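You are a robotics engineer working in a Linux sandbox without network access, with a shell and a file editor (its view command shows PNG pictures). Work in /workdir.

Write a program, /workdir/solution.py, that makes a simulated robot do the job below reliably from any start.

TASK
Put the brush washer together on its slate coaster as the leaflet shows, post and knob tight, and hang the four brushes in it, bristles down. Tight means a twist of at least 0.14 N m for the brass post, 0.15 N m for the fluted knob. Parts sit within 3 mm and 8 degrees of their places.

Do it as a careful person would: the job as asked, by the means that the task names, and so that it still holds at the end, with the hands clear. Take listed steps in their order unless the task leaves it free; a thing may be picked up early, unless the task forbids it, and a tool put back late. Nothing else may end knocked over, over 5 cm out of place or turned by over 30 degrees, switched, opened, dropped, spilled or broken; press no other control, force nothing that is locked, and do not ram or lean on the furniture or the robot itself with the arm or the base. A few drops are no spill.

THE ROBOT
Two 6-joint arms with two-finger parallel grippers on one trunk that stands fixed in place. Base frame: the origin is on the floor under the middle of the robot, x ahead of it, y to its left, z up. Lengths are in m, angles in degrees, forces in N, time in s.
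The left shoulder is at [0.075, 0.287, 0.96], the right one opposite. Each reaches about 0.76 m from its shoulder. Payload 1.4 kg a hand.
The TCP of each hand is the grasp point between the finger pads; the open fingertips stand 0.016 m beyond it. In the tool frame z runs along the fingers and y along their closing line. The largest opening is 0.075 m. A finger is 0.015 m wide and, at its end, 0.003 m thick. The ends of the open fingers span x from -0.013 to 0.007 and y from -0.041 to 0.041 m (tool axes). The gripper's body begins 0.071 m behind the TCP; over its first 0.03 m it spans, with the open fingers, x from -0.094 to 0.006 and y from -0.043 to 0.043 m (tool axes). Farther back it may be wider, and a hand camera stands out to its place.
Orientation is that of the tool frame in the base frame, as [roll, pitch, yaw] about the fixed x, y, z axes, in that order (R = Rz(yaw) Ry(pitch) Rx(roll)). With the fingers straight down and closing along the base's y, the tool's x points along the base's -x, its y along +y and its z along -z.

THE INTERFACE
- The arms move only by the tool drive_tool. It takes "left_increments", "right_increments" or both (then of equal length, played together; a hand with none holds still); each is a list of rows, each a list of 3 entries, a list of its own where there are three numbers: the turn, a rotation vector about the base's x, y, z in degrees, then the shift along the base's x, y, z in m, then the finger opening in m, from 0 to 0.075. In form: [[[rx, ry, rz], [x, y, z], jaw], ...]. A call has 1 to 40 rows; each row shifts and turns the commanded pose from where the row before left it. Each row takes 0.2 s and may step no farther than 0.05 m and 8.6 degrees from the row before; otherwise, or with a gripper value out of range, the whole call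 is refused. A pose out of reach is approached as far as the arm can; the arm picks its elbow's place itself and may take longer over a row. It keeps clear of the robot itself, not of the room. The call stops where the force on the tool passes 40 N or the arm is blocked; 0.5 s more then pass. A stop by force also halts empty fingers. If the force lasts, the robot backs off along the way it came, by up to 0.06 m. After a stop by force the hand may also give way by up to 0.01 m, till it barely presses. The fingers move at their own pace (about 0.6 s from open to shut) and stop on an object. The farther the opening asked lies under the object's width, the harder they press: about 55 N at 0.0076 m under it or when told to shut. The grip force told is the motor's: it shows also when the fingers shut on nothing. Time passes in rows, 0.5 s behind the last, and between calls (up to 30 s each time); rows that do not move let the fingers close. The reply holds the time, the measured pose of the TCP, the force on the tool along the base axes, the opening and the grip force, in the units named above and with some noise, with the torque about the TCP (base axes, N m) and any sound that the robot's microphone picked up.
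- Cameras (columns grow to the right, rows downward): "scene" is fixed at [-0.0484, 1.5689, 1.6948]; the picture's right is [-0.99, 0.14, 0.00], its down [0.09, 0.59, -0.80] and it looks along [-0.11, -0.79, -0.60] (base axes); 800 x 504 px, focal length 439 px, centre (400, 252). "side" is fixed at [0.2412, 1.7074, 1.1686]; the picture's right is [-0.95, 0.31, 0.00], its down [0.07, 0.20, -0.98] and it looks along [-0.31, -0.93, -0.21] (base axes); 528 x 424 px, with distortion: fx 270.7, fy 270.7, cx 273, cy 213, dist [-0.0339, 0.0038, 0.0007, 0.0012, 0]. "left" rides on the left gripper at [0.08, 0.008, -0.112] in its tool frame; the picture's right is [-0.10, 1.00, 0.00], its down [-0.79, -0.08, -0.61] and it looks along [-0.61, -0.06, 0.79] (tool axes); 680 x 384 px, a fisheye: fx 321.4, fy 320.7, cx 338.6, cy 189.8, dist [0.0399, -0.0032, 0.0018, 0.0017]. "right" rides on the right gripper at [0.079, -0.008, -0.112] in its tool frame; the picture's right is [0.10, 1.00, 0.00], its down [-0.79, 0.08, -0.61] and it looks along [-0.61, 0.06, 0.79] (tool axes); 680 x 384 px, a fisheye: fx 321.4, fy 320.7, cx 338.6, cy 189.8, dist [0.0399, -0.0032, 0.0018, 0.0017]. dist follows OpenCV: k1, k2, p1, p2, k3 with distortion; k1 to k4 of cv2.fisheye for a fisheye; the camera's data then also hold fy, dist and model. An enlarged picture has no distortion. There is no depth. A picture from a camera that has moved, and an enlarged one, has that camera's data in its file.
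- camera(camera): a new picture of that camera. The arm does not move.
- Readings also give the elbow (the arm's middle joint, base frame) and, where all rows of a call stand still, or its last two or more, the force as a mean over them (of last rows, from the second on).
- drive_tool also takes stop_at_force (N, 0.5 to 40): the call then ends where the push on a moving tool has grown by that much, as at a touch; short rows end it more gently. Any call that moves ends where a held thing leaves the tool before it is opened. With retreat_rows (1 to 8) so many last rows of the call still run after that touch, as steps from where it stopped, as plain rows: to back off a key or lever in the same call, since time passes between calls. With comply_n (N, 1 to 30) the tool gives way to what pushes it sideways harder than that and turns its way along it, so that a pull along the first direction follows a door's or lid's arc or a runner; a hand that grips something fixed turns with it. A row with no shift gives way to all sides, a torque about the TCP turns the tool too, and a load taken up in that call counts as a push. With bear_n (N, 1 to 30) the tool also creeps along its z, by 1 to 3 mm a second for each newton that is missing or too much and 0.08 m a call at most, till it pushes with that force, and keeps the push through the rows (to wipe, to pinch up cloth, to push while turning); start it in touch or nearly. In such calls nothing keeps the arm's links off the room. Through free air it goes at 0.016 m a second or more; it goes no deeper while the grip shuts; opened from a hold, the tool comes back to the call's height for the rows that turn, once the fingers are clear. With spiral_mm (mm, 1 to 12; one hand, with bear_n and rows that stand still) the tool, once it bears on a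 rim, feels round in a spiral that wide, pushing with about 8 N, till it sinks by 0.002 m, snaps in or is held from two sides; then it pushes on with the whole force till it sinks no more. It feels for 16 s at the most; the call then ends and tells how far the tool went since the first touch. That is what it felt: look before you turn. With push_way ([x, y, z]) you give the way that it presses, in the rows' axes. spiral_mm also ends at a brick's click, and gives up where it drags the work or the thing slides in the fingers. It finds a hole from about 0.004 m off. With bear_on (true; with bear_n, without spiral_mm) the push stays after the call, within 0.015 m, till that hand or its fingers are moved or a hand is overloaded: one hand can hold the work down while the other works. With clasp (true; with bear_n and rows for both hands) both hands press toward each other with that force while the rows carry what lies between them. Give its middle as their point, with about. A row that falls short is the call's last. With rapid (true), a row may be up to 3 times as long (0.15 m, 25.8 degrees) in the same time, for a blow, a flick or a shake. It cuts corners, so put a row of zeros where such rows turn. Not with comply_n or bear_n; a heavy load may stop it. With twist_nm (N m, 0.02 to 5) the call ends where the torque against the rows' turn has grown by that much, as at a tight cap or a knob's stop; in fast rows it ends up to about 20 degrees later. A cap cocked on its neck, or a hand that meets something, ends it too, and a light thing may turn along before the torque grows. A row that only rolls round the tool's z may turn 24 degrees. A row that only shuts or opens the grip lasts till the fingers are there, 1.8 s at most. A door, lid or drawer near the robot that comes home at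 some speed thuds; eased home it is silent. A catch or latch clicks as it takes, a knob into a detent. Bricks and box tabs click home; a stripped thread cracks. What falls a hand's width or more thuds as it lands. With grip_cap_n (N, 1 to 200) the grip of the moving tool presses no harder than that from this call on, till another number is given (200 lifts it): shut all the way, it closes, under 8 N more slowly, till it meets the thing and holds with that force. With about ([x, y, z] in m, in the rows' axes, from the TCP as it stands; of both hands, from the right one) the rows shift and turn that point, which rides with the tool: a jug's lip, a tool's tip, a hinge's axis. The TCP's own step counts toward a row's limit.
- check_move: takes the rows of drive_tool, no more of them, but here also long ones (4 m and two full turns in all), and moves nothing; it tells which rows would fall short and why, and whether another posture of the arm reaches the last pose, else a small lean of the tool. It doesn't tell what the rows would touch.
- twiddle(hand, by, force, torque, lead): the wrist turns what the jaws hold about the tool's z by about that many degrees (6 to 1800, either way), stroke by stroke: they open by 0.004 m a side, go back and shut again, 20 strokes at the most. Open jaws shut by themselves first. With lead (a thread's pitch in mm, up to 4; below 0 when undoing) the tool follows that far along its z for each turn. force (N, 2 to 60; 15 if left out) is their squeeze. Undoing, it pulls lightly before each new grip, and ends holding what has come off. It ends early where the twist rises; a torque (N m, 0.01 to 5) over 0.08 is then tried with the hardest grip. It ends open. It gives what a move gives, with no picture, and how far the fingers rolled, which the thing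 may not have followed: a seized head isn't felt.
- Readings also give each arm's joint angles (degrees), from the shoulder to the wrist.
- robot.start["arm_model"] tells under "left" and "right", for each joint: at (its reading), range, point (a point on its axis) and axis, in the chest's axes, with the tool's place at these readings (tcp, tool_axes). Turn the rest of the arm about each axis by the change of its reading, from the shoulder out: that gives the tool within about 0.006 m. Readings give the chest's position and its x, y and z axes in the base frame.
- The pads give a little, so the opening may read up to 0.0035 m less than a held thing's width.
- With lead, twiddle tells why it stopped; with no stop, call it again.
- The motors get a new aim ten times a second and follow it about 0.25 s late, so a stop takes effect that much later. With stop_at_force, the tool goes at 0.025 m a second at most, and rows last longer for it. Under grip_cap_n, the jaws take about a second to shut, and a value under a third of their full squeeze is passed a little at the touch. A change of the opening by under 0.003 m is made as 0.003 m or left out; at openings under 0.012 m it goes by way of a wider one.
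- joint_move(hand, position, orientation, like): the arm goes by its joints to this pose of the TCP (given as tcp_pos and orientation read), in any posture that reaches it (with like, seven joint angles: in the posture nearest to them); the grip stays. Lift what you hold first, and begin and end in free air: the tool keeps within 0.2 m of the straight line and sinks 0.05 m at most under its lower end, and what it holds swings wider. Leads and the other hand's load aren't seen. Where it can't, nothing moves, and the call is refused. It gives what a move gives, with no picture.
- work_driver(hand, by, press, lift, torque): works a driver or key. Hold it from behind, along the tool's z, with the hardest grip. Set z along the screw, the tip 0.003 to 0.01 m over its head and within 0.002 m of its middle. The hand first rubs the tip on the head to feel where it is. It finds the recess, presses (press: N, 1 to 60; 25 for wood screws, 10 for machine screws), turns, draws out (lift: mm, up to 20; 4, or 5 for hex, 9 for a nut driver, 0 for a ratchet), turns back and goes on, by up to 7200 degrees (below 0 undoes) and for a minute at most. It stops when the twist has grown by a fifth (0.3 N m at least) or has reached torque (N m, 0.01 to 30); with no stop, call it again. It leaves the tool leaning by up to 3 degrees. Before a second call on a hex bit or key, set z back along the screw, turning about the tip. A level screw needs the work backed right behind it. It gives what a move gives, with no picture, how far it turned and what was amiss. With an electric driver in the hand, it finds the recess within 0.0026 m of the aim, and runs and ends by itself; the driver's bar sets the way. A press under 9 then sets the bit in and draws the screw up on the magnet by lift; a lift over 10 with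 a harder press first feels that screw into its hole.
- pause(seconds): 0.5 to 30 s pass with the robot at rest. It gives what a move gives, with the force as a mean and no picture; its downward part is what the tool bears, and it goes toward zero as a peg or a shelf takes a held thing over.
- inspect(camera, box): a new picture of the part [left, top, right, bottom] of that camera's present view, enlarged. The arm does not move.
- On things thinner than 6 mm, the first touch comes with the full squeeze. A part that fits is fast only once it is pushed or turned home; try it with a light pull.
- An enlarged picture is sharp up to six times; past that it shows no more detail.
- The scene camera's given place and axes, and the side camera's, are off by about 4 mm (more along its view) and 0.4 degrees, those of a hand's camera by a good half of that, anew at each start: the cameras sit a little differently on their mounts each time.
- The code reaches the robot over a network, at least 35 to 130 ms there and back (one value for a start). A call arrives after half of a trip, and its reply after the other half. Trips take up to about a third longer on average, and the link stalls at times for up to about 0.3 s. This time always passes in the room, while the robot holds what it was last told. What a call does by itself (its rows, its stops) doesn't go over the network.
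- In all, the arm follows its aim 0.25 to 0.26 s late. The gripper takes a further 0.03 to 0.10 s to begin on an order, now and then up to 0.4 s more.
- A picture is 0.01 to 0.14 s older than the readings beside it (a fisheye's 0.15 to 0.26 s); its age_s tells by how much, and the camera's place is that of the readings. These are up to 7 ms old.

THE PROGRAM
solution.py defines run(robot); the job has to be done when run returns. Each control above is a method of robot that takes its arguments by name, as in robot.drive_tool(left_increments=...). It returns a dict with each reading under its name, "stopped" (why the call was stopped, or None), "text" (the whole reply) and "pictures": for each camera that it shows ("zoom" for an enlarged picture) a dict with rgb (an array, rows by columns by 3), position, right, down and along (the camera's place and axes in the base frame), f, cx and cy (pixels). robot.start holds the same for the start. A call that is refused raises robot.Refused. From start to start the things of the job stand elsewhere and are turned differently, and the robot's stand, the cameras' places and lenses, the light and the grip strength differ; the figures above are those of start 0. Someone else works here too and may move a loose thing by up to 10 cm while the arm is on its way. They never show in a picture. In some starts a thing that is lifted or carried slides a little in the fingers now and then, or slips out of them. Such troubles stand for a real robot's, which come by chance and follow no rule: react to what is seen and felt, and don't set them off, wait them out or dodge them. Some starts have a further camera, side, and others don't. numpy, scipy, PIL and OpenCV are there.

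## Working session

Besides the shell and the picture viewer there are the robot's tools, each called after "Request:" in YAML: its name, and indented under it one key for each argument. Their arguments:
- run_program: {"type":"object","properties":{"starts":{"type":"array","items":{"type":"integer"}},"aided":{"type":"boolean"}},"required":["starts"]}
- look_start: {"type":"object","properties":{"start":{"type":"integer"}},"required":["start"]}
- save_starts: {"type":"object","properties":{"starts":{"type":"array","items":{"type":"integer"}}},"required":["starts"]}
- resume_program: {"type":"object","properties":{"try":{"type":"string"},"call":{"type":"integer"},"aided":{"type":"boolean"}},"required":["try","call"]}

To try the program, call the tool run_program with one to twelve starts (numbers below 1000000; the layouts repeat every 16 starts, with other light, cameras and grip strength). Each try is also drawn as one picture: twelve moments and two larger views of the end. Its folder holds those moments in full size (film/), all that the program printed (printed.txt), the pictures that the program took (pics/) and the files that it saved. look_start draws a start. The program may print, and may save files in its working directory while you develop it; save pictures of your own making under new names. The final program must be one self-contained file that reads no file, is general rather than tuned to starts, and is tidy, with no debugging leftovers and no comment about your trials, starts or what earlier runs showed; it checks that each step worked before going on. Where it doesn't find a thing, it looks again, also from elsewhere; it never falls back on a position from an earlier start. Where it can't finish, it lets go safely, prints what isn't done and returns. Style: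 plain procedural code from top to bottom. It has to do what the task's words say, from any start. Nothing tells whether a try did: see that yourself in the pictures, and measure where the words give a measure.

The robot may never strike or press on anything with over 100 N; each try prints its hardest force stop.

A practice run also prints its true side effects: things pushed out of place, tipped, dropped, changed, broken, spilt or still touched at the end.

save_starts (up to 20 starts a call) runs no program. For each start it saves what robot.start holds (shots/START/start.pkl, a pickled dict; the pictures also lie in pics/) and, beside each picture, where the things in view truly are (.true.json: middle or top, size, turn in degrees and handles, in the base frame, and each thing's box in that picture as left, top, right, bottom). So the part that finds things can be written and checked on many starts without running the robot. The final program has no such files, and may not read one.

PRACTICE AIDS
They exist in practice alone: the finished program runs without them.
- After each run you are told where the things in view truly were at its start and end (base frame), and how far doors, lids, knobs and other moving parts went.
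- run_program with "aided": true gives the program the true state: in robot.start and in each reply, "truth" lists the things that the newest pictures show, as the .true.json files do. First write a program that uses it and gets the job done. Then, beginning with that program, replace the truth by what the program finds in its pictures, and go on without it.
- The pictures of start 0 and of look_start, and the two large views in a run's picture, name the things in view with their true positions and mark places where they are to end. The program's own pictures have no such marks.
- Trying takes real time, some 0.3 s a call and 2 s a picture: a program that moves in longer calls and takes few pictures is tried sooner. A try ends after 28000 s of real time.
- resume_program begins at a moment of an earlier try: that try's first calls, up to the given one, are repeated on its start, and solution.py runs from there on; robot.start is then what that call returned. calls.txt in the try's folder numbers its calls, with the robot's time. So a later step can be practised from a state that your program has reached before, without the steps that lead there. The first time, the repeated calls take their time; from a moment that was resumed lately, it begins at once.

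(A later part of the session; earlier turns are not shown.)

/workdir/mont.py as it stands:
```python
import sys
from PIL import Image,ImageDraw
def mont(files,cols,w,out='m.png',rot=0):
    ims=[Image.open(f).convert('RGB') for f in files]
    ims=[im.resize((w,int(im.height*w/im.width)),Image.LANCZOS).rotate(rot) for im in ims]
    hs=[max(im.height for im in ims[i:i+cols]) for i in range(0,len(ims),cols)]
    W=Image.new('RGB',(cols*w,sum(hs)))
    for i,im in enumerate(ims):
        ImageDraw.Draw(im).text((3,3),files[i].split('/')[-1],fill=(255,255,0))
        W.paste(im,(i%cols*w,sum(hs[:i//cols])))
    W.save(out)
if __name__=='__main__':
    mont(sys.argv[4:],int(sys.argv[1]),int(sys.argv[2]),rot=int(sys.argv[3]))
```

View /workdir/m.png

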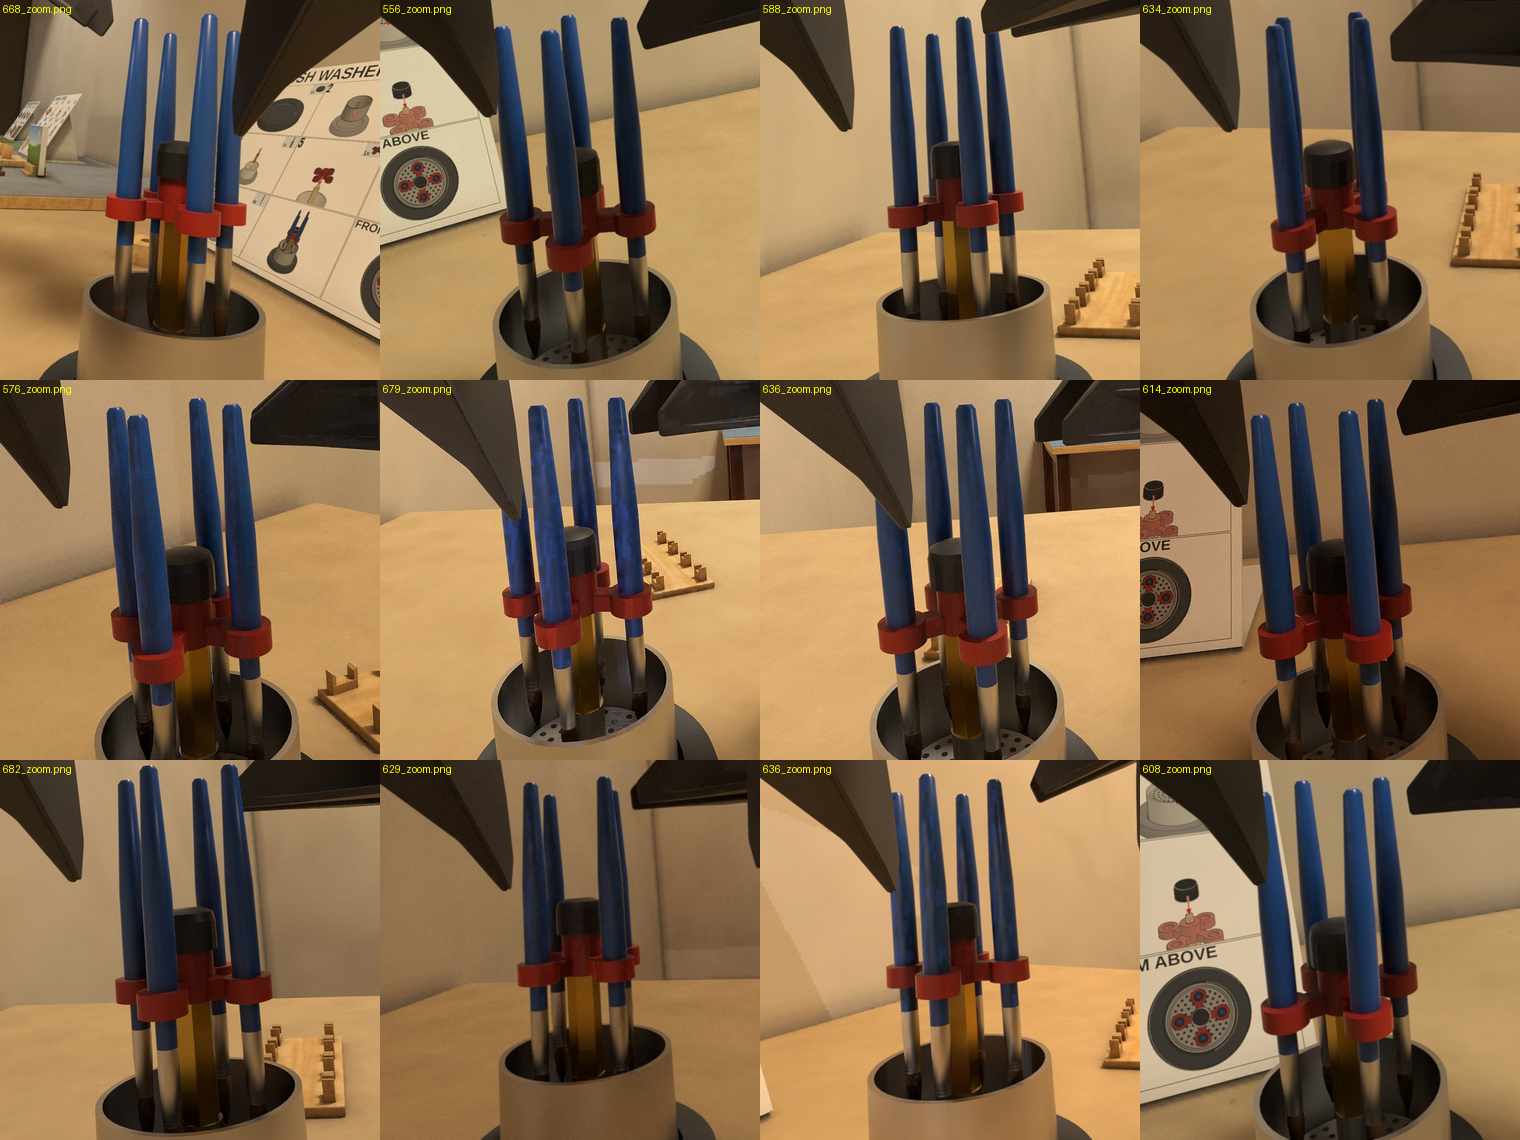

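Request:
run_program:
  starts: [224,225,226,227,228,229,230,231,232,233,234,235]
  aided: false

```text
start 224: the program ran to its end; ended at 849 s after 608 calls; force stops 0; side effects: none; picture: runs/039_start224/film.png
truly, at the start (base frame, m): slate coaster middle [0.388, -0.022, 0.751], turned 1.0 degrees; steel rinsing pot middle [0.593, -0.163, 0.768], turned -94.0 degrees; sieve plate middle [0.557, -0.002, 0.76], turned 24.0 degrees; brush holder middle [0.438, 0.276, 0.751], turned 58.0 degrees; wash brush middle [0.487, -0.272, 0.76], turned -97.0 degrees; wash brush middle [0.482, -0.316, 0.76], turned -97.0 degrees; wash brush middle [0.476, -0.36, 0.76], turned -97.0 degrees; wash brush middle [0.47, -0.403, 0.76], turned -97.0 degrees; brass post middle [0.599, 0.276, 0.788], turned -87.0 degrees; fluted knob middle [0.489, -0.187, 0.749], turned -84.0 degrees; brush rest middle [0.479, -0.338, 0.751], turned -7.0 degrees
truly, at the end (base frame, m): slate coaster middle [0.388, -0.022, 0.751], turned 1.0 degrees; steel rinsing pot middle [0.388, -0.023, 0.784], turned -113.0 degrees; sieve plate middle [0.388, -0.022, 0.78], turned -48.0 degrees; brush holder middle [0.388, -0.023, 0.863], turned -171.0 degrees; wash brush middle [0.416, -0.018, 0.872], turned -40.0 degrees; wash brush middle [0.392, -0.05, 0.872], turned -113.0 degrees; wash brush middle [0.36, -0.027, 0.872], turned 3.0 degrees; wash brush middle [0.384, 0.005, 0.872], turned -59.0 degrees; brass post middle [0.388, -0.023, 0.842], turned -176.0 degrees; fluted knob middle [0.388, -0.023, 0.883], turned 89.0 degrees; brush rest middle [0.479, -0.338, 0.751], turned -7.0 degrees
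sieve: the sieve is not where it was
sieve: the sieve is not to be seen together with its place
sieve: the sieve is not where it was
The brush washer is together and the four brushes hang in it.

start 225: the program ran to its end; ended at 769 s after 517 calls; force stops 0; side effects: none; picture: runs/039_start225/film.png
truly, at the start (base frame, m): slate coaster middle [0.323, 0.071, 0.751], turned 25.0 degrees; steel rinsing pot middle [0.283, 0.27, 0.768], turned 178.0 degrees; sieve plate middle [0.54, 0.122, 0.76], turned 137.0 degrees; brush holder middle [0.369, 0.433, 0.751], turned -172.0 degrees; wash brush middle [0.422, -0.112, 0.76], turned -85.0 degrees; wash brush middle [0.426, -0.156, 0.76], turned -85.0 degrees; wash brush middle [0.429, -0.2, 0.76], turned -85.0 degrees; wash brush middle [0.433, -0.244, 0.76], turned -85.0 degrees; brass post middle [0.466, 0.339, 0.788], turned -52.0 degrees; fluted knob middle [0.579, -0.057, 0.749], turned -153.0 degrees; post block middle [0.466, 0.339, 0.752], turned -52.0 degrees; brush rest middle [0.427, -0.178, 0.751], turned 5.0 degrees; leaflet middle [0.702, 0.439, 0.873], turned -98.0 degrees
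truly, at the end (base frame, m): slate coaster middle [0.323, 0.071, 0.751], turned 25.0 degrees; steel rinsing pot middle [0.323, 0.071, 0.784], turned 121.0 degrees; sieve plate middle [0.323, 0.071, 0.78], turned 51.0 degrees; brush holder middle [0.323, 0.07, 0.863], turned -85.0 degrees; wash brush middle [0.32, 0.099, 0.872], turned -66.0 degrees; wash brush middle [0.324, 0.042, 0.872], turned -18.0 degrees; wash brush middle [0.295, 0.068, 0.872], turned -17.0 degrees; wash brush middle [0.35, 0.073, 0.872], turned -59.0 degrees; brass post middle [0.323, 0.071, 0.842], turned 170.0 degrees; fluted knob middle [0.323, 0.071, 0.883], turned 8.0 degrees; post block middle [0.46, 0.339, 0.752], turned -52.0 degrees; leaflet middle [0.702, 0.439, 0.873], turned -98.0 degrees
The brush washer is together and the four brushes hang in it.

start 226: the program ran to its end; ended at 749 s after 541 calls; force stops 0; side effects: none; picture: runs/039_start226/film.png
truly, at the start (base frame, m): slate coaster middle [0.35, 0.003, 0.751], turned 74.0 degrees; steel rinsing pot middle [0.304, 0.358, 0.768], turned 173.0 degrees; sieve plate middle [0.388, 0.171, 0.76], turned -73.0 degrees; brush holder middle [0.316, 0.538, 0.751], turned -95.0 degrees; wash brush middle [0.414, -0.187, 0.76], turned -85.0 degrees; wash brush middle [0.417, -0.231, 0.76], turned -85.0 degrees; wash brush middle [0.421, -0.275, 0.76], turned -85.0 degrees; wash brush middle [0.424, -0.318, 0.76], turned -85.0 degrees; brass post middle [0.432, 0.397, 0.788], turned -62.0 degrees; fluted knob middle [0.474, 0.0, 0.749], turned 1.0 degrees; brush rest middle [0.419, -0.253, 0.751], turned 5.0 degrees; post block middle [0.432, 0.397, 0.752], turned -62.0 degrees; leaflet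 middle [0.608, 0.316, 0.873], turned -83.0 degrees
truly, at the end (base frame, m): slate coaster middle [0.35, 0.003, 0.751], turned 74.0 degrees; steel rinsing pot middle [0.35, 0.003, 0.784], turned 18.0 degrees; sieve plate middle [0.35, 0.003, 0.78], turned -165.0 degrees; brush holder middle [0.35, 0.003, 0.863], turned -43.0 degrees; wash brush middle [0.329, 0.022, 0.872], turned -1.0 degrees; wash brush middle [0.33, -0.017, 0.872], turned -3.0 degrees; wash brush middle [0.37, -0.016, 0.872], turned -7.0 degrees; wash brush middle [0.368, 0.024, 0.872], turned -18.0 degrees; brass post middle [0.35, 0.003, 0.842], turned 158.0 degrees; fluted knob middle [0.35, 0.003, 0.883], turned 153.0 degrees; post block middle [0.427, 0.395, 0.752], turned -62.0 degrees; brush rest middle [0.419, -0.253, 0.751], turned 5.0 degrees; leaflet middle [0.608, 0.316, 0.873], turned -83.0 degrees
The brush washer is together and the four brushes hang in it.

start 227: the program ran to its end; ended at 1140 s after 737 calls; force stops 0; side effects: none; picture: runs/039_start227/film.png
truly, at the start (base frame, m): slate coaster middle [0.238, 0.044, 0.751], turned 83.0 degrees; steel rinsing pot middle [0.227, 0.236, 0.768], turned 118.0 degrees; sieve plate middle [0.467, 0.116, 0.76], turned 8.0 degrees; brush holder middle [0.441, 0.516, 0.751], turned 179.0 degrees; wash brush middle [0.433, -0.179, 0.76], turned -97.0 degrees; wash brush middle [0.427, -0.222, 0.76], turned -97.0 degrees; wash brush middle [0.422, -0.266, 0.76], turned -97.0 degrees; wash brush middle [0.417, -0.31, 0.76], turned -97.0 degrees; brass post middle [0.34, 0.284, 0.788], turned -90.0 degrees; fluted knob middle [0.401, -0.049, 0.749], turned -168.0 degrees; post block middle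 [0.34, 0.284, 0.752], turned -90.0 degrees; brush rest middle [0.425, -0.244, 0.751], turned -7.0 degrees
truly, at the end (base frame, m): slate coaster middle [0.238, 0.044, 0.751], turned 82.0 degrees; steel rinsing pot middle [0.285, -0.178, 0.786], turned -79.0 degrees; sieve plate middle [0.281, -0.178, 0.785], turned -79.0 degrees; brush holder middle [0.363, -0.162, 0.786], turned -79.0 degrees; wash brush middle [0.447, -0.084, 0.747], turned 124.0 degrees; wash brush middle [0.425, -0.074, 0.747], turned 136.0 degrees; wash brush middle [0.526, 0.178, 0.747], turned 76.0 degrees; wash brush middle [0.351, -0.043, 0.747], turned -46.0 degrees; brass post middle [0.343, -0.167, 0.786], turned 101.0 degrees; fluted knob middle [0.383, -0.159, 0.786], turned -79.0 degrees; post block middle [0.337, 0.284, 0.752], turned -90.0 degrees; brush rest middle [0.424, -0.241, 0.751], turned -6.0 degrees; leaflet middle [0.646, 0.391, 0.873], turned -85.0 degrees
knob: a pose was out of reach of the left arm
brush 4: the brush 4 is not to be seen together with its place
brush 4: the brush 4 is not to be seen together with its place
brush 4: the brush 4 is not where it was
brush 4: the brush 4 is not to be seen together with its place
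brush 4: the brush 4 is not to be seen together with its place
brush 4: the brush 4 is not to be seen together with its place
brush 4: the brush 4 is not to be seen together with its place
brush 4: the brush 4 is not to be seen together with its place
brush 4: the brush 4 is not to be seen together with its place
brush 4: the brush 4 is not to be seen together with its place
Stopped: gave up on the brush 4. Not done: brush 4.

start 228: the program ran to its end; ended at 891 s after 615 calls; force stops 0; side effects: none; picture: runs/039_start228/film.png
truly, at the start (base frame, m): slate coaster middle [0.385, 0.06, 0.751], turned -43.0 degrees; steel rinsing pot middle [0.331, 0.241, 0.768], turned 101.0 degrees; sieve plate middle [0.472, 0.268, 0.76], turned 76.0 degrees; brush holder middle [0.361, 0.384, 0.751], turned 165.0 degrees; wash brush middle [0.554, -0.111, 0.76], turned -92.0 degrees; wash brush middle [0.552, -0.154, 0.76], turned -92.0 degrees; wash brush middle [0.55, -0.198, 0.76], turned -92.0 degrees; wash brush middle [0.548, -0.242, 0.76], turned -92.0 degrees; brass post middle [0.522, 0.371, 0.788], turned -130.0 degrees; fluted knob middle [0.601, -0.001, 0.749], turned 171.0 degrees; post block middle [0.522, 0.371, 0.752], turned -130.0 degrees; leaflet middle [0.717, 0.271, 0.873], turned -91.0 degrees; brush rest middle [0.551, -0.176, 0.751], turned -2.0 degrees
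truly, at the end (base frame, m): slate coaster middle [0.385, 0.06, 0.751], turned -44.0 degrees; steel rinsing pot middle [0.383, 0.059, 0.784], turned -157.0 degrees; sieve plate middle [0.384, 0.059, 0.78], turned 156.0 degrees; brush holder middle [0.384, 0.059, 0.863], turned 77.0 degrees; wash brush middle [0.378, 0.032, 0.872], turned -122.0 degrees; wash brush middle [0.357, 0.066, 0.872], turned -18.0 degrees; wash brush middle [0.39, 0.086, 0.872], turned -120.0 degrees; wash brush middle [0.412, 0.053, 0.872], turned -53.0 degrees; brass post middle [0.383, 0.059, 0.842], turned -72.0 degrees; fluted knob middle [0.383, 0.059, 0.883], turned 108.0 degrees; post block middle [0.507, 0.368, 0.752], turned -131.0 degrees
The brush washer is together and the four brushes hang in it.

start 229: the program ran to its end; ended at 742 s after 532 calls; force stops 0; side effects: none; picture: runs/039_start229/film.png
truly, at the start (base frame, m): slate coaster middle [0.384, 0.067, 0.751], turned -92.0 degrees; steel rinsing pot middle [0.309, 0.235, 0.768], turned 4.0 degrees; sieve plate middle [0.512, 0.232, 0.76], turned -8.0 degrees; brush holder middle [0.455, 0.458, 0.751], turned -123.0 degrees; wash brush middle [0.378, -0.152, 0.76], turned -122.0 degrees; wash brush middle [0.355, -0.189, 0.76], turned -122.0 degrees; wash brush middle [0.332, -0.227, 0.76], turned -122.0 degrees; wash brush middle [0.309, -0.264, 0.76], turned -122.0 degrees; brass post middle [0.51, 0.36, 0.788], turned -90.0 degrees; fluted knob middle [0.52, -0.063, 0.749], turned -55.0 degrees; post block middle [0.51, 0.36, 0.752], turned -90.0 degrees; brush rest middle [0.343, -0.208, 0.751], turned -32.0 degrees
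truly, at the end (base frame, m): slate coaster middle [0.384, 0.067, 0.751], turned -93.0 degrees; steel rinsing pot middle [0.383, 0.067, 0.784], turned 131.0 degrees; sieve plate middle [0.383, 0.067, 0.78], turned 91.0 degrees; brush holder middle [0.382, 0.067, 0.863], turned 151.0 degrees; wash brush middle [0.407, 0.054, 0.872], turned -55.0 degrees; wash brush middle [0.358, 0.08, 0.872], turned -52.0 degrees; wash brush middle [0.369, 0.043, 0.872], turned -68.0 degrees; wash brush middle [0.395, 0.092, 0.872], turned -38.0 degrees; brass post middle [0.383, 0.067, 0.842], turned -56.0 degrees; fluted knob middle [0.383, 0.067, 0.883], turned -78.0 degrees; post block middle [0.503, 0.359, 0.752], turned -90.0 degrees; brush rest middle [0.344, -0.205, 0.751], turned -30.0 degrees
The brush washer is together and the four brushes hang in it.

start 230: the program ran to its end; ended at 816 s after 556 calls; force stops 0; side effects: none; picture: runs/039_start230/film.png
truly, at the start (base frame, m): slate coaster middle [0.47, -0.202, 0.751], turned -4.0 degrees; steel rinsing pot middle [0.277, -0.153, 0.768], turned -99.0 degrees; sieve plate middle [0.407, 0.01, 0.76], turned -104.0 degrees; brush holder middle [0.288, 0.088, 0.751], turned -81.0 degrees; wash brush middle [0.432, -0.369, 0.76], turned -87.0 degrees; wash brush middle [0.434, -0.413, 0.76], turned -87.0 degrees; wash brush middle [0.436, -0.457, 0.76], turned -87.0 degrees; wash brush middle [0.438, -0.501, 0.76], turned -87.0 degrees; brass post middle [0.558, 0.105, 0.788], turned -87.0 degrees; fluted knob middle [0.313, -0.326, 0.749], turned 98.0 degrees; post block middle [0.558, 0.105, 0.752], turned -87.0 degrees; brush rest middle [0.435, -0.435, 0.751], turned 3.0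 degrees
truly, at the end (base frame, m): slate coaster middle [0.47, -0.201, 0.751], turned -4.0 degrees; steel rinsing pot middle [0.469, -0.201, 0.784], turned -66.0 degrees; sieve plate middle [0.47, -0.201, 0.78], turned -46.0 degrees; brush holder middle [0.469, -0.201, 0.863], turned -159.0 degrees; wash brush middle [0.494, -0.191, 0.872], turned -43.0 degrees; wash brush middle [0.443, -0.21, 0.872], turned -47.0 degrees; wash brush middle [0.479, -0.226, 0.872], turned -25.0 degrees; wash brush middle [0.459, -0.174, 0.872], turned -83.0 degrees; brass post middle [0.469, -0.201, 0.842], turned 98.0 degrees; fluted knob middle [0.469, -0.201, 0.883], turned 61.0 degrees; brush rest middle [0.435, -0.435, 0.751], turned 3.0 degrees
post: the post is not in the hand as it should be
post: no way to carry the post
The brush washer is together and the four brushes hang in it.

start 231: the program ran to its end; ended at 837 s after 598 calls; force stops 0; side effects: none; picture: runs/039_start231/film.png
truly, at the start (base frame, m): slate coaster middle [0.467, -0.032, 0.751], turned 180.0 degrees; steel rinsing pot middle [0.371, 0.253, 0.768], turned 32.0 degrees; sieve plate middle [0.547, 0.211, 0.76], turned -128.0 degrees; brush holder middle [0.451, 0.492, 0.751], turned -68.0 degrees; wash brush middle [0.412, -0.22, 0.76], turned -84.0 degrees; wash brush middle [0.417, -0.264, 0.76], turned -84.0 degrees; wash brush middle [0.422, -0.307, 0.76], turned -84.0 degrees; wash brush middle [0.426, -0.351, 0.76], turned -84.0 degrees; brass post middle [0.584, 0.377, 0.788], turned -122.0 degrees; fluted knob middle [0.606, 0.08, 0.749], turned -14.0 degrees; brush rest middle [0.419, -0.286, 0.751], turned 6.0 degrees; post block middle [0.584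, 0.377, 0.752], turned -122.0 degrees
truly, at the end (base frame, m): slate coaster middle [0.467, -0.032, 0.751], turned 180.0 degrees; steel rinsing pot middle [0.467, -0.031, 0.784], turned 22.0 degrees; sieve plate middle [0.467, -0.031, 0.78], turned -135.0 degrees; brush holder middle [0.467, -0.031, 0.863], turned 95.0 degrees; wash brush middle [0.465, -0.003, 0.872], turned -61.0 degrees; wash brush middle [0.494, -0.028, 0.872], turned -63.0 degrees; wash brush middle [0.439, -0.033, 0.872], turned -85.0 degrees; wash brush middle [0.469, -0.059, 0.872], turned -45.0 degrees; brass post middle [0.467, -0.031, 0.842], turned -163.0 degrees; fluted knob middle [0.467, -0.031, 0.883], turned 173.0 degrees; brush rest middle [0.419, -0.285, 0.751], turned 7.0 degrees; post block middle [0.577, 0.377, 0.752], turned -122.0 degrees
The brush washer is together and the four brushes hang in it.

start 232: the program ran to its end; ended at 793 s after 515 calls; force stops 0; side effects: none; picture: runs/039_start232/film.png
truly, at the start (base frame, m): slate coaster middle [0.429, 0.033, 0.751], turned 65.0 degrees; steel rinsing pot middle [0.245, 0.229, 0.768], turned 127.0 degrees; sieve plate middle [0.381, 0.319, 0.76], turned -100.0 degrees; brush holder middle [0.346, 0.621, 0.751], turned -39.0 degrees; wash brush middle [0.449, -0.11, 0.76], turned -107.0 degrees; wash brush middle [0.436, -0.152, 0.76], turned -107.0 degrees; wash brush middle [0.423, -0.194, 0.76], turned -107.0 degrees; wash brush middle [0.41, -0.236, 0.76], turned -107.0 degrees; brass post middle [0.414, 0.442, 0.788], turned -57.0 degrees; fluted knob middle [0.213, 0.088, 0.749], turned -9.0 degrees; post block middle [0.414, 0.442, 0.752], turned -57.0 degrees;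 leaflet middle [0.628, 0.416, 0.873], turned -78.0 degrees; brush rest middle [0.429, -0.173, 0.751], turned -17.0 degrees
truly, at the end (base frame, m): slate coaster middle [0.429, 0.033, 0.751], turned 65.0 degrees; steel rinsing pot middle [0.429, 0.034, 0.784], turned 19.0 degrees; sieve plate middle [0.429, 0.035, 0.78], turned 140.0 degrees; brush holder middle [0.429, 0.034, 0.863], turned 22.0 degrees; wash brush middle [0.419, 0.06, 0.872], turned -67.0 degrees; wash brush middle [0.403, 0.024, 0.872], turned -40.0 degrees; wash brush middle [0.44, 0.009, 0.872], turned -46.0 degrees; wash brush middle [0.454, 0.045, 0.872], turned -48.0 degrees; brass post middle [0.429, 0.034, 0.842], turned 164.0 degrees; fluted knob middle [0.429, 0.034, 0.883], turned 61.0 degrees; post block middle [0.409, 0.44, 0.752], turned -57.0 degrees; leaflet middle [0.628, 0.416, 0.873], turned -78.0 degrees; brush rest middle [0.429, -0.173, 0.751], turned -17.0 degrees
The brush washer is together and the four brushes hang in it.

start 233: the program ran to its end; ended at 736 s after 520 calls; force stops 0; side effects: none; picture: runs/039_start233/film.png
truly, at the start (base frame, m): slate coaster middle [0.446, 0.059, 0.751], turned 129.0 degrees; steel rinsing pot middle [0.361, 0.238, 0.768], turned 49.0 degrees; sieve plate middle [0.612, 0.12, 0.76], turned 94.0 degrees; brush holder middle [0.455, 0.469, 0.751], turned -110.0 degrees; wash brush middle [0.418, -0.212, 0.76], turned -65.0 degrees; wash brush middle [0.436, -0.252, 0.76], turned -65.0 degrees; wash brush middle [0.455, -0.292, 0.76], turned -65.0 degrees; wash brush middle [0.473, -0.332, 0.76], turned -65.0 degrees; brass post middle [0.484, 0.354, 0.788], turned -105.0 degrees;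 fluted knob middle [0.638, -0.052, 0.749], turned -134.0 degrees; brush rest middle [0.446, -0.272, 0.751], turned 25.0 degrees; post block middle [0.484, 0.354, 0.752], turned -105.0 degrees
truly, at the end (base frame, m): slate coaster middle [0.446, 0.059, 0.751], turned 128.0 degrees; steel rinsing pot middle [0.445, 0.059, 0.784], turned -38.0 degrees; sieve plate middle [0.446, 0.059, 0.78], turned 29.0 degrees; brush holder middle [0.446, 0.059, 0.863], turned -7.0 degrees; wash brush middle [0.443, 0.032, 0.872], turned -28.0 degrees; wash brush middle [0.473, 0.056, 0.872], turned -46.0 degrees; wash brush middle [0.418, 0.063, 0.872], turned -47.0 degrees; wash brush middle [0.45, 0.087, 0.872], turned -54.0 degrees; brass post middle [0.445, 0.059, 0.842], turned 129.0 degrees; fluted knob middle [0.445, 0.059, 0.883], turned 16.0 degrees; post block middle [0.478, 0.354, 0.752], turned -105.0 degrees; brush rest middle [0.446, -0.272, 0.751], turned 25.0 degrees
The brush washer is together and the four brushes hang in it.

start 234: the program ran to its end; ended at 850 s after 584 calls; force stops 0; side effects: none; picture: runs/039_start234/film.png
truly, at the start (base frame, m): slate coaster middle [0.486, 0.087, 0.751], turned 127.0 degrees; steel rinsing pot middle [0.352, 0.265, 0.768], turned -125.0 degrees; sieve plate middle [0.498, 0.274, 0.76], turned -74.0 degrees; brush holder middle [0.41, 0.515, 0.751], turned 174.0 degrees; wash brush middle [0.504, -0.098, 0.76], turned -104.0 degrees; wash brush middle [0.493, -0.141, 0.76], turned -104.0 degrees; wash brush middle [0.482, -0.183, 0.76], turned -104.0 degrees; wash brush middle [0.471, -0.226, 0.76], turned -104.0 degrees; brass post middle [0.407, 0.41, 0.788], turned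 -73.0 degrees; fluted knob middle [0.315, 0.061, 0.749], turned -145.0 degrees; post block middle [0.407, 0.41, 0.752], turned -73.0 degrees; brush rest middle [0.487, -0.162, 0.751], turned -14.0 degrees
truly, at the end (base frame, m): slate coaster middle [0.486, 0.086, 0.751], turned 127.0 degrees; steel rinsing pot middle [0.485, 0.087, 0.784], turned 90.0 degrees; sieve plate middle [0.486, 0.087, 0.78], turned 137.0 degrees; brush holder middle [0.485, 0.087, 0.863], turned -161.0 degrees; wash brush middle [0.511, 0.096, 0.872], turned -93.0 degrees; wash brush middle [0.458, 0.077, 0.872], turned -65.0 degrees; wash brush middle [0.494, 0.06, 0.872], turned -60.0 degrees; wash brush middle [0.476, 0.113, 0.872], turned -55.0 degrees; brass post middle [0.485, 0.087, 0.842], turned 60.0 degrees; fluted knob middle [0.485, 0.087, 0.883], turned -69.0 degrees; post block middle [0.402, 0.408, 0.752], turned -73.0 degrees
post: the post is not in the hand as it should be
The brush washer is together and the four brushes hang in it.

start 235: the program ran to its end; ended at 757 s after 543 calls; force stops 0; side effects: none; picture: runs/039_start235/film.png
truly, at the start (base frame, m): slate coaster middle [0.392, -0.021, 0.751], turned -168.0 degrees; steel rinsing pot middle [0.224, 0.271, 0.768], turned 71.0 degrees; sieve plate middle [0.399, 0.2, 0.76], turned -89.0 degrees; brush holder middle [0.416, 0.463, 0.751], turned 37.0 degrees; wash brush middle [0.422, -0.223, 0.76], turned -105.0 degrees; wash brush middle [0.411, -0.266, 0.76], turned -105.0 degrees; wash brush middle [0.399, -0.308, 0.76], turned -105.0 degrees; wash brush middle [0.388, -0.351, 0.76], turned -105.0 degrees; brass post middle [0.513, 0.256, 0.788], turned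 -115.0 degrees; fluted knob middle [0.312, 0.115, 0.749], turned 156.0 degrees; brush rest middle [0.405, -0.287, 0.751], turned -15.0 degrees; post block middle [0.513, 0.256, 0.752], turned -115.0 degrees
truly, at the end (base frame, m): slate coaster middle [0.392, -0.021, 0.751], turned -168.0 degrees; steel rinsing pot middle [0.393, -0.021, 0.784], turned -93.0 degrees; sieve plate middle [0.393, -0.022, 0.78], turned 133.0 degrees; brush holder middle [0.393, -0.022, 0.863], turned 78.0 degrees; wash brush middle [0.421, -0.028, 0.872], turned -18.0 degrees; wash brush middle [0.398, 0.006, 0.872], turned -75.0 degrees; wash brush middle [0.387, -0.05, 0.872], turned -32.0 degrees; wash brush middle [0.366, -0.015, 0.872], turned -88.0 degrees; brass post middle [0.393, -0.021, 0.842], turned 58.0 degrees; fluted knob middle [0.393, -0.021, 0.883], turned -129.0 degrees; brush rest middle [0.405, -0.284, 0.751], turned -13.0 degrees; post block middle [0.504, 0.259, 0.752], turned -115.0 degrees
The brush washer is together and the four brushes hang in it.
```

```bash
cd /workdir && R=runs/039_start227; cat $R/printed.txt | cut -c1-200; ls $R/film; wc -l $R/calls.txt; ls $R/pics | sort -V | grep png | tail -75 | tr '\n' ' '; sed -n 520,640p $R/calls.txt | awk '{printf "%s:%s:%s  ", $1,$2,substr($4,1,3)}'
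```

```text
knob: a pose was out of reach of the left arm
brush 4: the brush 4 is not to be seen together with its place
brush 4: the brush 4 is not to be seen together with its place
brush 4: the brush 4 is not where it was
brush 4: the brush 4 is not to be seen together with its place
brush 4: the brush 4 is not to be seen together with its place
brush 4: the brush 4 is not to be seen together with its place
brush 4: the brush 4 is not to be seen together with its place
brush 4: the brush 4 is not to be seen together with its place
brush 4: the brush 4 is not to be seen together with its place
brush 4: the brush 4 is not to be seen together with its place
Stopped: gave up on the brush 4. Not done: brush 4.
00_0s.png
01_35s.png
02_78s.png
03_135s.png
04_188s.png
05_265s.png
06_373s.png
07_520s.png
08_680s.png
09_846s.png
10_991s.png
11_1140s.png
737 runs/039_start227/calls.txt
561_zoom.png 563_zoom.png 565_zoom.png 567_zoom.png 569_zoom.png 572_zoom.png 574_zoom.png 576_zoom.png 583_zoom.png 585_zoom.png 587_zoom.png 595_left.png 596_zoom.png 598_zoom.png 600_zoom.png 606_zoom.png 614_zoom.png 617_left.png 618_zoom.png 620_zoom.png 622_zoom.png 623_zoom.png 628_right.png 629_zoom.png 630_zoom.png 632_zoom.png 634_zoom.png 642_zoom.png 646_zoom.png 647_zoom.png 649_zoom.png 654_zoom.png 662_zoom.png 663_zoom.png 665_left.png 666_zoom.png 668_zoom.png 669_zoom.png 671_zoom.png 672_zoom.png 678_zoom.png 680_zoom.png 682_zoom.png 687_left.png 688_zoom.png 690_zoom.png 692_zoom.png 698_zoom.png 707_zoom.png 709_left.png 710_zoom.png 712_zoom.png 714_zoom.png 722_zoom.png 725_zoom.png 727_zoom.png 732_left.png 733_zoom.png 735_zoom.png 737_zoom.png 744_zoom.png 752_zoom.png 754_left.png 755_zoom.png 757_zoom.png 759_zoom.png 767_zoom.png 770_zoom.png 772_zoom.png 778_left.png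 779_zoom.png 781_zoom.png 783_zoom.png 786_zoom.png 794_zoom.png 520:770.2:dri  521:770.6:ins  522:780.0:dri  523:780.3:ins  524:781.7:dri  525:782.1:ins  526:783.7:dri  527:784.5:dri  528:785.4:dri  529:786.1:dri  530:787.1:dri  531:788.5:dri  532:788.9:ins  533:793.7:dri  534:794.1:ins  535:796.5:dri  536:796.9:ins  537:799.6:dri  538:800.8:dri  539:802.0:dri  540:802.8:dri  541:808.0:dri  542:811.4:dri  543:811.8:cam  544:812.4:ins  545:817.9:dri  546:818.3:ins  547:820.9:dri  548:821.3:ins  549:824.4:dri  550:825.6:dri  551:826.8:dri  552:827.5:dri  553:833.2:dri  554:833.5:ins  555:834.4:dri  556:836.2:dri  557:837.0:dri  558:837.8:dri  559:839.8:dri  560:840.8:dri  561:842.0:dri  562:842.4:ins  563:846.1:dri  564:846.5:cam  565:847.2:ins  566:853.4:dri  567:853.7:ins  568:855.1:dri  569:855.6:ins  570:856.3:ins  571:858.1:dri  572:859.3:dri  573:861.1:dri  574:863.6:dri  575:864.0:cam  576:864.9:ins  577:866.1:ins  578:874.5:dri  579:874.9:ins  580:876.1:dri  581:876.5:ins  582:878.0:dri  583:878.8:dri  584:879.6:dri  585:880.4:dri  586:881.2:dri  587:882.2:dri  588:883.6:dri  589:884.0:ins  590:888.3:dri  591:893.4:dri  592:893.7:ins  593:894.2:ins  594:898.6:dri  595:899.0:ins  596:902.0:dri  597:903.2:dri  598:904.0:dri  599:911.0:dri  600:911.4:ins  601:913.1:dri  602:915.1:dri  603:916.7:dri  604:918.5:dri  605:920.5:dri  606:921.5:dri  607:922.9:dri  608:923.2:ins  609:924.0:ins  610:926.3:dri  611:926.7:cam  612:927.3:ins  613:933.9:dri  614:934.3:ins  615:935.0:ins  616:936.8:dri  617:937.1:ins  618:937.8:ins  619:939.4:dri  620:940.1:dri  621:941.1:dri  622:942.5:dri  623:942.9:ins  624:948.1:dri  625:948.5:ins  626:950.3:dri  627:950.7:ins  628:953.6:dri  629:954.8:dri  630:955.6:dri  631:957.3:dri  632:957.7:cam  633:958.3:ins  634:959.8:dri  635:960.1:ins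  636:963.6:dri  637:964.0:ins  638:966.9:dri  639:968.0:dri  640:969.2:dri  
```

```bash
cd /workdir && R=runs/039_start227; python3 mont.py 5 300 180 $(ls $R/pics/*.png | sort -V | awk -F/ '{n=$NF+0; if (n>=556 && n<=634) print}'); ls $R/pics | sort -V | grep -v json | awk '{n=$1+0; if (n>=545 && n<=634) printf "%s ", $1}'
```

```text
546_zoom.png 547_zoom.png 549_zoom.png 552_zoom.png 554_zoom.png 557_zoom.png 561_zoom.png 563_zoom.png 565_zoom.png 567_zoom.png 569_zoom.png 572_zoom.png 574_zoom.png 576_zoom.png 583_zoom.png 585_zoom.png 587_zoom.png 595_left.png 596_zoom.png 598_zoom.png 600_zoom.png 606_zoom.png 614_zoom.png 617_left.png 618_zoom.png 620_zoom.png 622_zoom.png 623_zoom.png 628_right.png 629_zoom.png 630_zoom.png 632_zoom.png 634_zoom.png 
```

View /workdir/m.png

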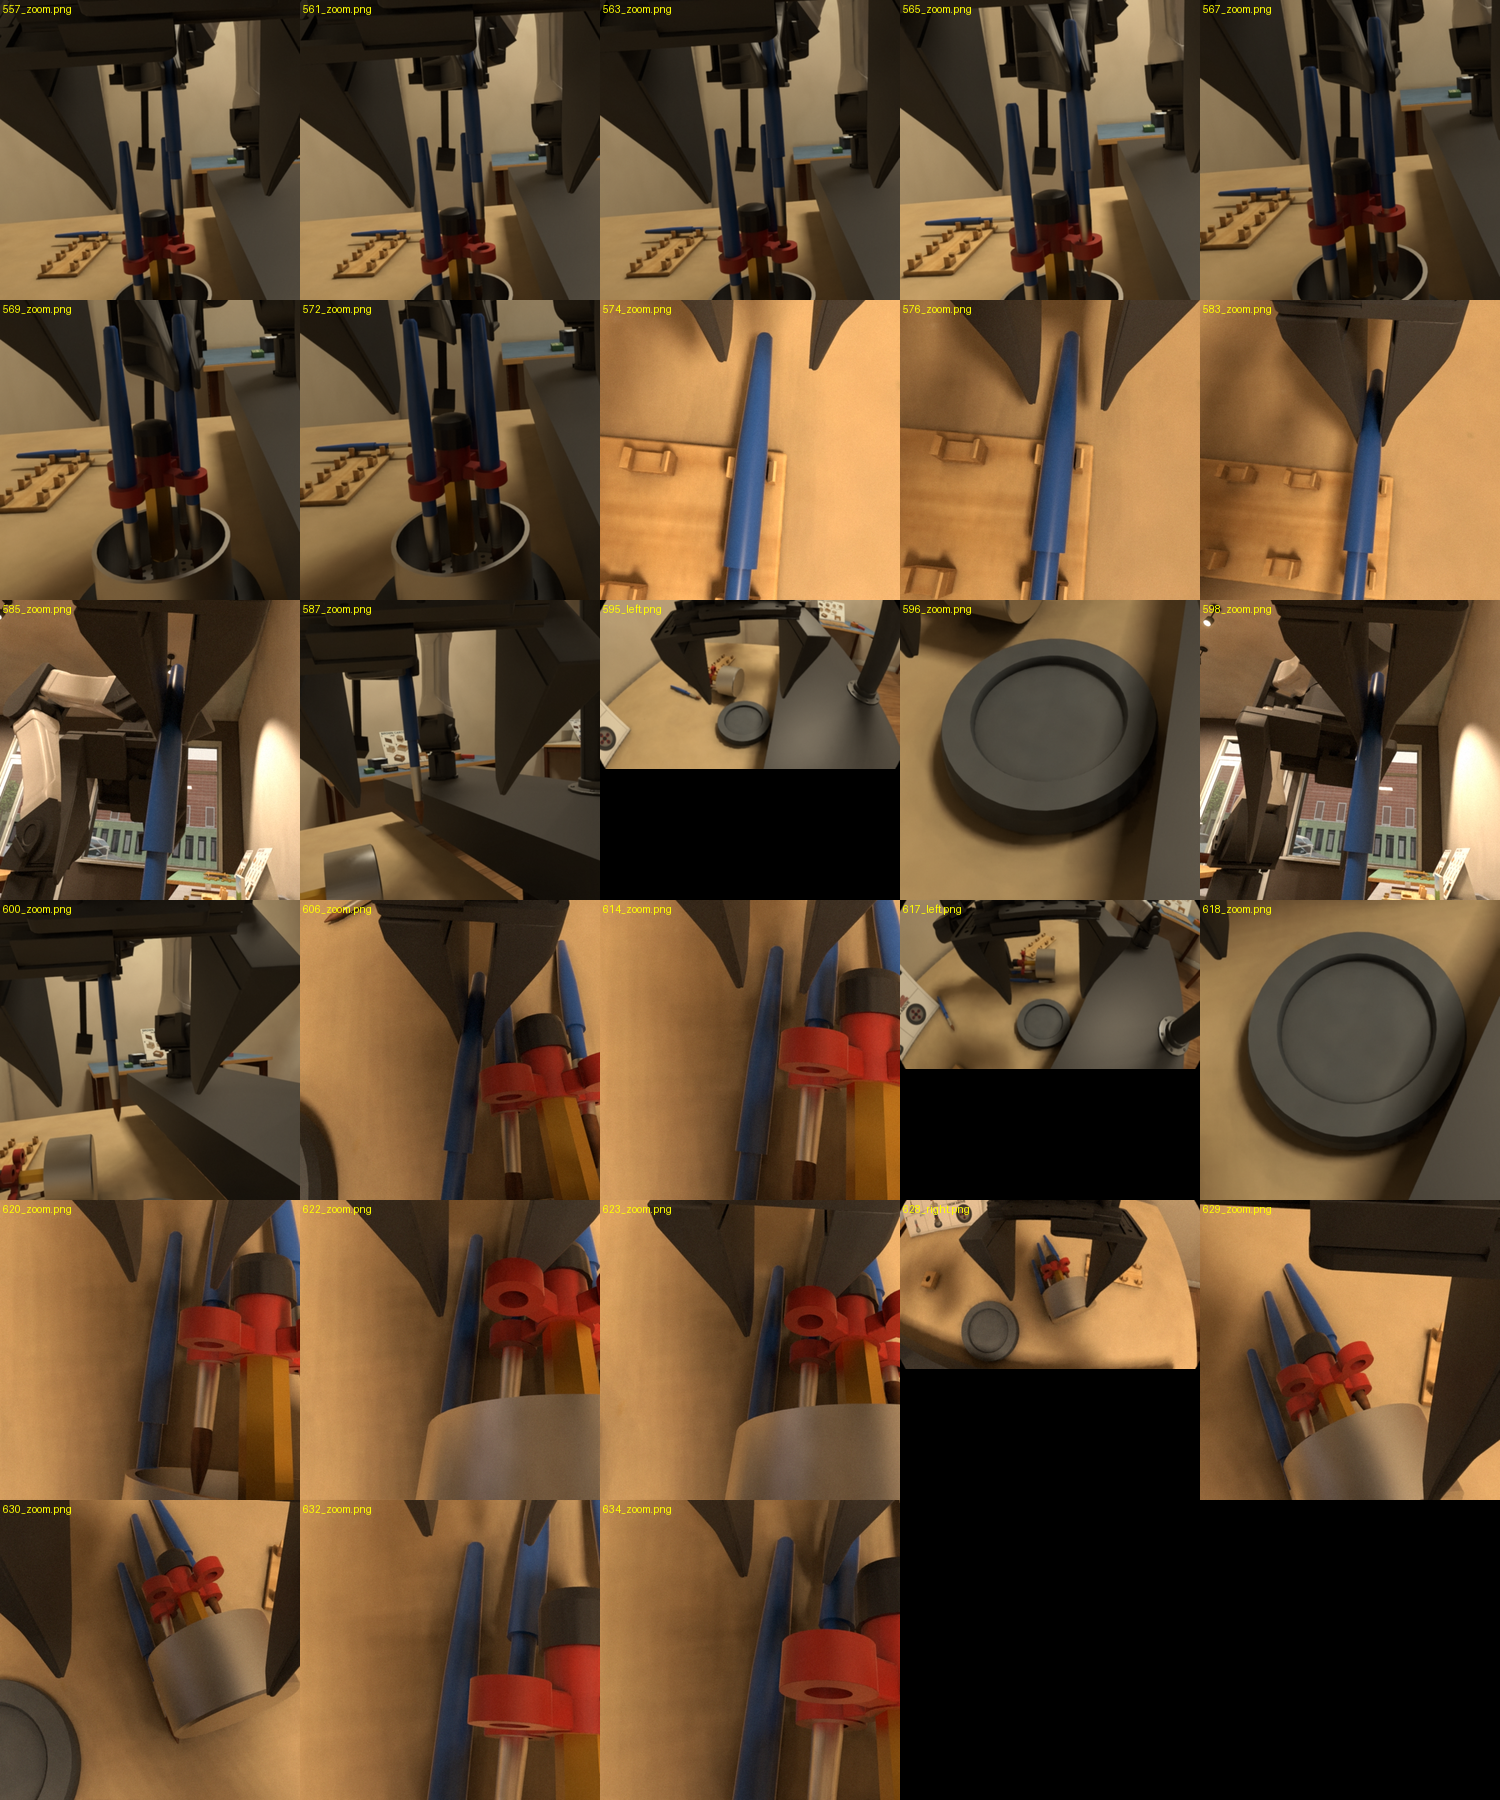

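```bash
cd /workdir && cat > solution.py <<'EOF'
def run(robot):
    r = robot.camera(camera="left")
    r = robot.camera(camera="scene")
    s = robot.start
    print(s["text"][:1500])
    for t in r["truth"]:
        print(t["name"], t["centre"], t["tilt"])
EOF
```

```text
(no output)
```

Request:
resume_program:
  try: "039_start227"
  call: 522
  aided: true

```text
start 227: the program ran to its end; ended at 780 s after 2 calls; force stops 0; side effects: none; picture: runs/040_start227/film.png
truly, at the start (base frame, m): slate coaster middle [0.238, 0.044, 0.751], turned 83.0 degrees; steel rinsing pot middle [0.227, 0.236, 0.768], turned 118.0 degrees; sieve plate middle [0.467, 0.116, 0.76], turned 8.0 degrees; brush holder middle [0.441, 0.516, 0.751], turned 179.0 degrees; wash brush middle [0.433, -0.179, 0.76], turned -97.0 degrees; wash brush middle [0.427, -0.222, 0.76], turned -97.0 degrees; wash brush middle [0.422, -0.266, 0.76], turned -97.0 degrees; wash brush middle [0.417, -0.31, 0.76], turned -97.0 degrees; brass post middle [0.34, 0.284, 0.788], turned -90.0 degrees; fluted knob middle [0.401, -0.049, 0.749], turned -168.0 degrees; post block middle [0.34, 0.284, 0.752], turned -90.0 degrees; brush rest middle [0.425, -0.244, 0.751], turned -7.0 degrees
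truly, at the end (base frame, m): slate coaster middle [0.238, 0.044, 0.751], turned 82.0 degrees; steel rinsing pot middle [0.31, -0.095, 0.786], turned 80.0 degrees; sieve plate middle [0.306, -0.094, 0.785], turned -100.0 degrees; brush holder middle [0.387, -0.109, 0.786], turned -100.0 degrees; wash brush middle [0.426, -0.12, 0.755], turned 76.0 degrees; wash brush middle [0.412, -0.087, 0.767], turned 59.0 degrees; wash brush middle [0.479, -0.032, 0.747], turned 77.0 degrees; wash brush middle [0.418, -0.306, 0.76], turned -96.0 degrees; brass post middle [0.367, -0.106, 0.786], turned 80.0 degrees; fluted knob middle [0.407, -0.113, 0.786], turned -100.0 degrees; brush rest middle [0.425, -0.241, 0.751], turned -6.0 degrees; post block middle [0.337, 0.284, 0.752], turned -90.0 degrees
clock: 780.0
left_tcp_pos: [0.202, 0.159, 0.9421]
left_orientation: [178.7, 45.1, 92.0]
left_ft_force: [-0.3, -0.2, 0.0]
left_wrist_torque: [0.03, 0.06, 0.04]
left_gripper_width: 0.0748
left_grasp_force: 0.0
left_joint angles: [22.0, -36.1, 0.0, 143.3, 49.2, 50.4, -56.8]
left_elbow: [-0.0657, 0.3509, 1.1731]
right_tcp_pos: [0.475, -0.3174, 0.8225]
right_orientation: [-179.0, -7.9, 176.2]
right_ft_force: [-1.6, 0.0, 0.2]
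right_wrist_torque: [-0.05, -0.06, 0.05]
right_gripper_width: 0.0277
right_grasp_force: 0.1
right_joint angles: [-2.3, 58.0, 0.0, 56.1, 73.9, 90.8, 1.6]
right_elbow: [0.3042, -0.3098, 1.1002]
right joints allow a turn about the tool's z of: [120.0, -120.0]
chest position: [0.0001, -0.0002, 0.9598]
chest axes: [[1.0, 0.0, 0.0], [0.0, 1.0, 0.0], [0.0, 0.0, 1.0]]
slate coaster [0.238, 0.044, 0.751] 0
steel rinsing pot [0.31, -0.095, 0.786] 90
sieve plate [0.306, -0.094, 0.785] 90
brush holder [0.387, -0.109, 0.786] 90
wash brush [0.426, -0.12, 0.755] 98
wash brush [0.412, -0.087, 0.767] 103
wash brush [0.479, -0.032, 0.747] 90
wash brush [0.418, -0.306, 0.76] 90
brass post [0.367, -0.106, 0.786] 90
fluted knob [0.407, -0.113, 0.786] 90
brush rest [0.425, -0.241, 0.751] 0
post block [0.337, 0.284, 0.752] 0
```

```bash
cd /workdir && cat > solution.py <<'EOF'
import pickle
def run(robot):
    out = [robot.start]
    for c in ("left", "right", "scene"):
        out.append(robot.camera(camera=c))
    pickle.dump(out, open("at521.pkl", "wb"))
    print(robot.start["text"][:900])
    for t in out[-1]["truth"]:
        print(t["name"], t["centre"], t["tilt"], t["yaw"])
EOF
grep -c "no clear route" runs/03[1-6]_start*/log.txt | grep -v ":0"; grep -h "no clear route" runs/03[1-6]_start*/log.txt | head -40
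```

```text
runs/031_start42/log.txt:1
runs/031_start43/log.txt:2
runs/031_start44/log.txt:3
runs/031_start47/log.txt:1
runs/031_start48/log.txt:2
runs/031_start49/log.txt:1
runs/031_start51/log.txt:1
runs/031_start52/log.txt:2
runs/032_start58/log.txt:1
runs/032_start59/log.txt:1
runs/032_start60/log.txt:3
runs/033_start73/log.txt:2
runs/033_start78/log.txt:1
runs/033_start80/log.txt:2
runs/034_start81/log.txt:1
runs/034_start85/log.txt:1
runs/034_start86/log.txt:2
runs/034_start91/log.txt:2
runs/034_start92/log.txt:2
runs/035_start83/log.txt:1
runs/036_start102/log.txt:1
runs/036_start105/log.txt:2
runs/036_start108/log.txt:2
runs/036_start111/log.txt:1
[ 692|2053]   no clear route -0.00022979725984044463
[ 130| 399]   no clear route -0.0006837493018187046
[ 793|2241]   no clear route -0.0010069579737454863
[ 731|2067]   no clear route -0.0008857563266257903
[ 789|2226]   no clear route -0.006593067516365975
[ 840|2377]   no clear route -0.0015918184240438851
[ 374|1108]   no clear route -0.0005688188169685037
[ 632|1776]   no clear route -0.0006927236792045252
[ 685|1917]   no clear route -0.0006160960379864473
[ 689|2013]   no clear route -0.0021953586982228976
[ 741|2169]   no clear route -0.001342190322400804
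[ 665|1902]   no clear route -0.0015157924358827762
[ 826|2357]   no clear route -0.0010317842808759484
[ 658|1761]   no clear route -0.0010563660010556447
[ 118| 398]   no clear route -0.0005805639380838841
[ 767|2069]   no clear route -9.403612369377964e-05
[ 823|2202]   no clear route -0.0019108745746712376
[ 906|2414]   no clear route -0.0035691420464066363
[ 692|1708]   no clear route -0.00032745050956080324
[ 743|1844]   no clear route -0.0015375816320488019
[ 655|1649]   no clear route -0.0017719908362521727
[ 668|1656]   no clear route -0.001759170948329343
[ 757|1854]   no clear route -0.0020839653891843064
[ 614|1752]   no clear route -0.0005875033900297581
[ 592|1614]   no clear route -0.0059551632170650876
[ 711|1882]   no clear route -0.00341934293391926
[ 762|2002]   no clear route -0.0017337216308003257
[ 100| 297]   no clear route -0.0006396104381229221
[ 744|1975]   no clear route -0.0014969511819141954
[ 753|1921]   no clear route -0.0005039802390697547
[ 876|2219]   no clear route -0.0025041246202264673
[ 208| 549]   no clear route -0.010379056844345112
[ 554|1487]   no clear route -0.0013682270247535877
[ 726|1909]   no clear route -0.002388592436736347
[ 782|2027]   no clear route -0.0009063180688011485
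[ 758|1986]   no clear route -7.731703787701091e-05
[ 899|2264]   no clear route -0.004285015478762545
[ 796|2106]   no clear route -0.003531555646994207
```

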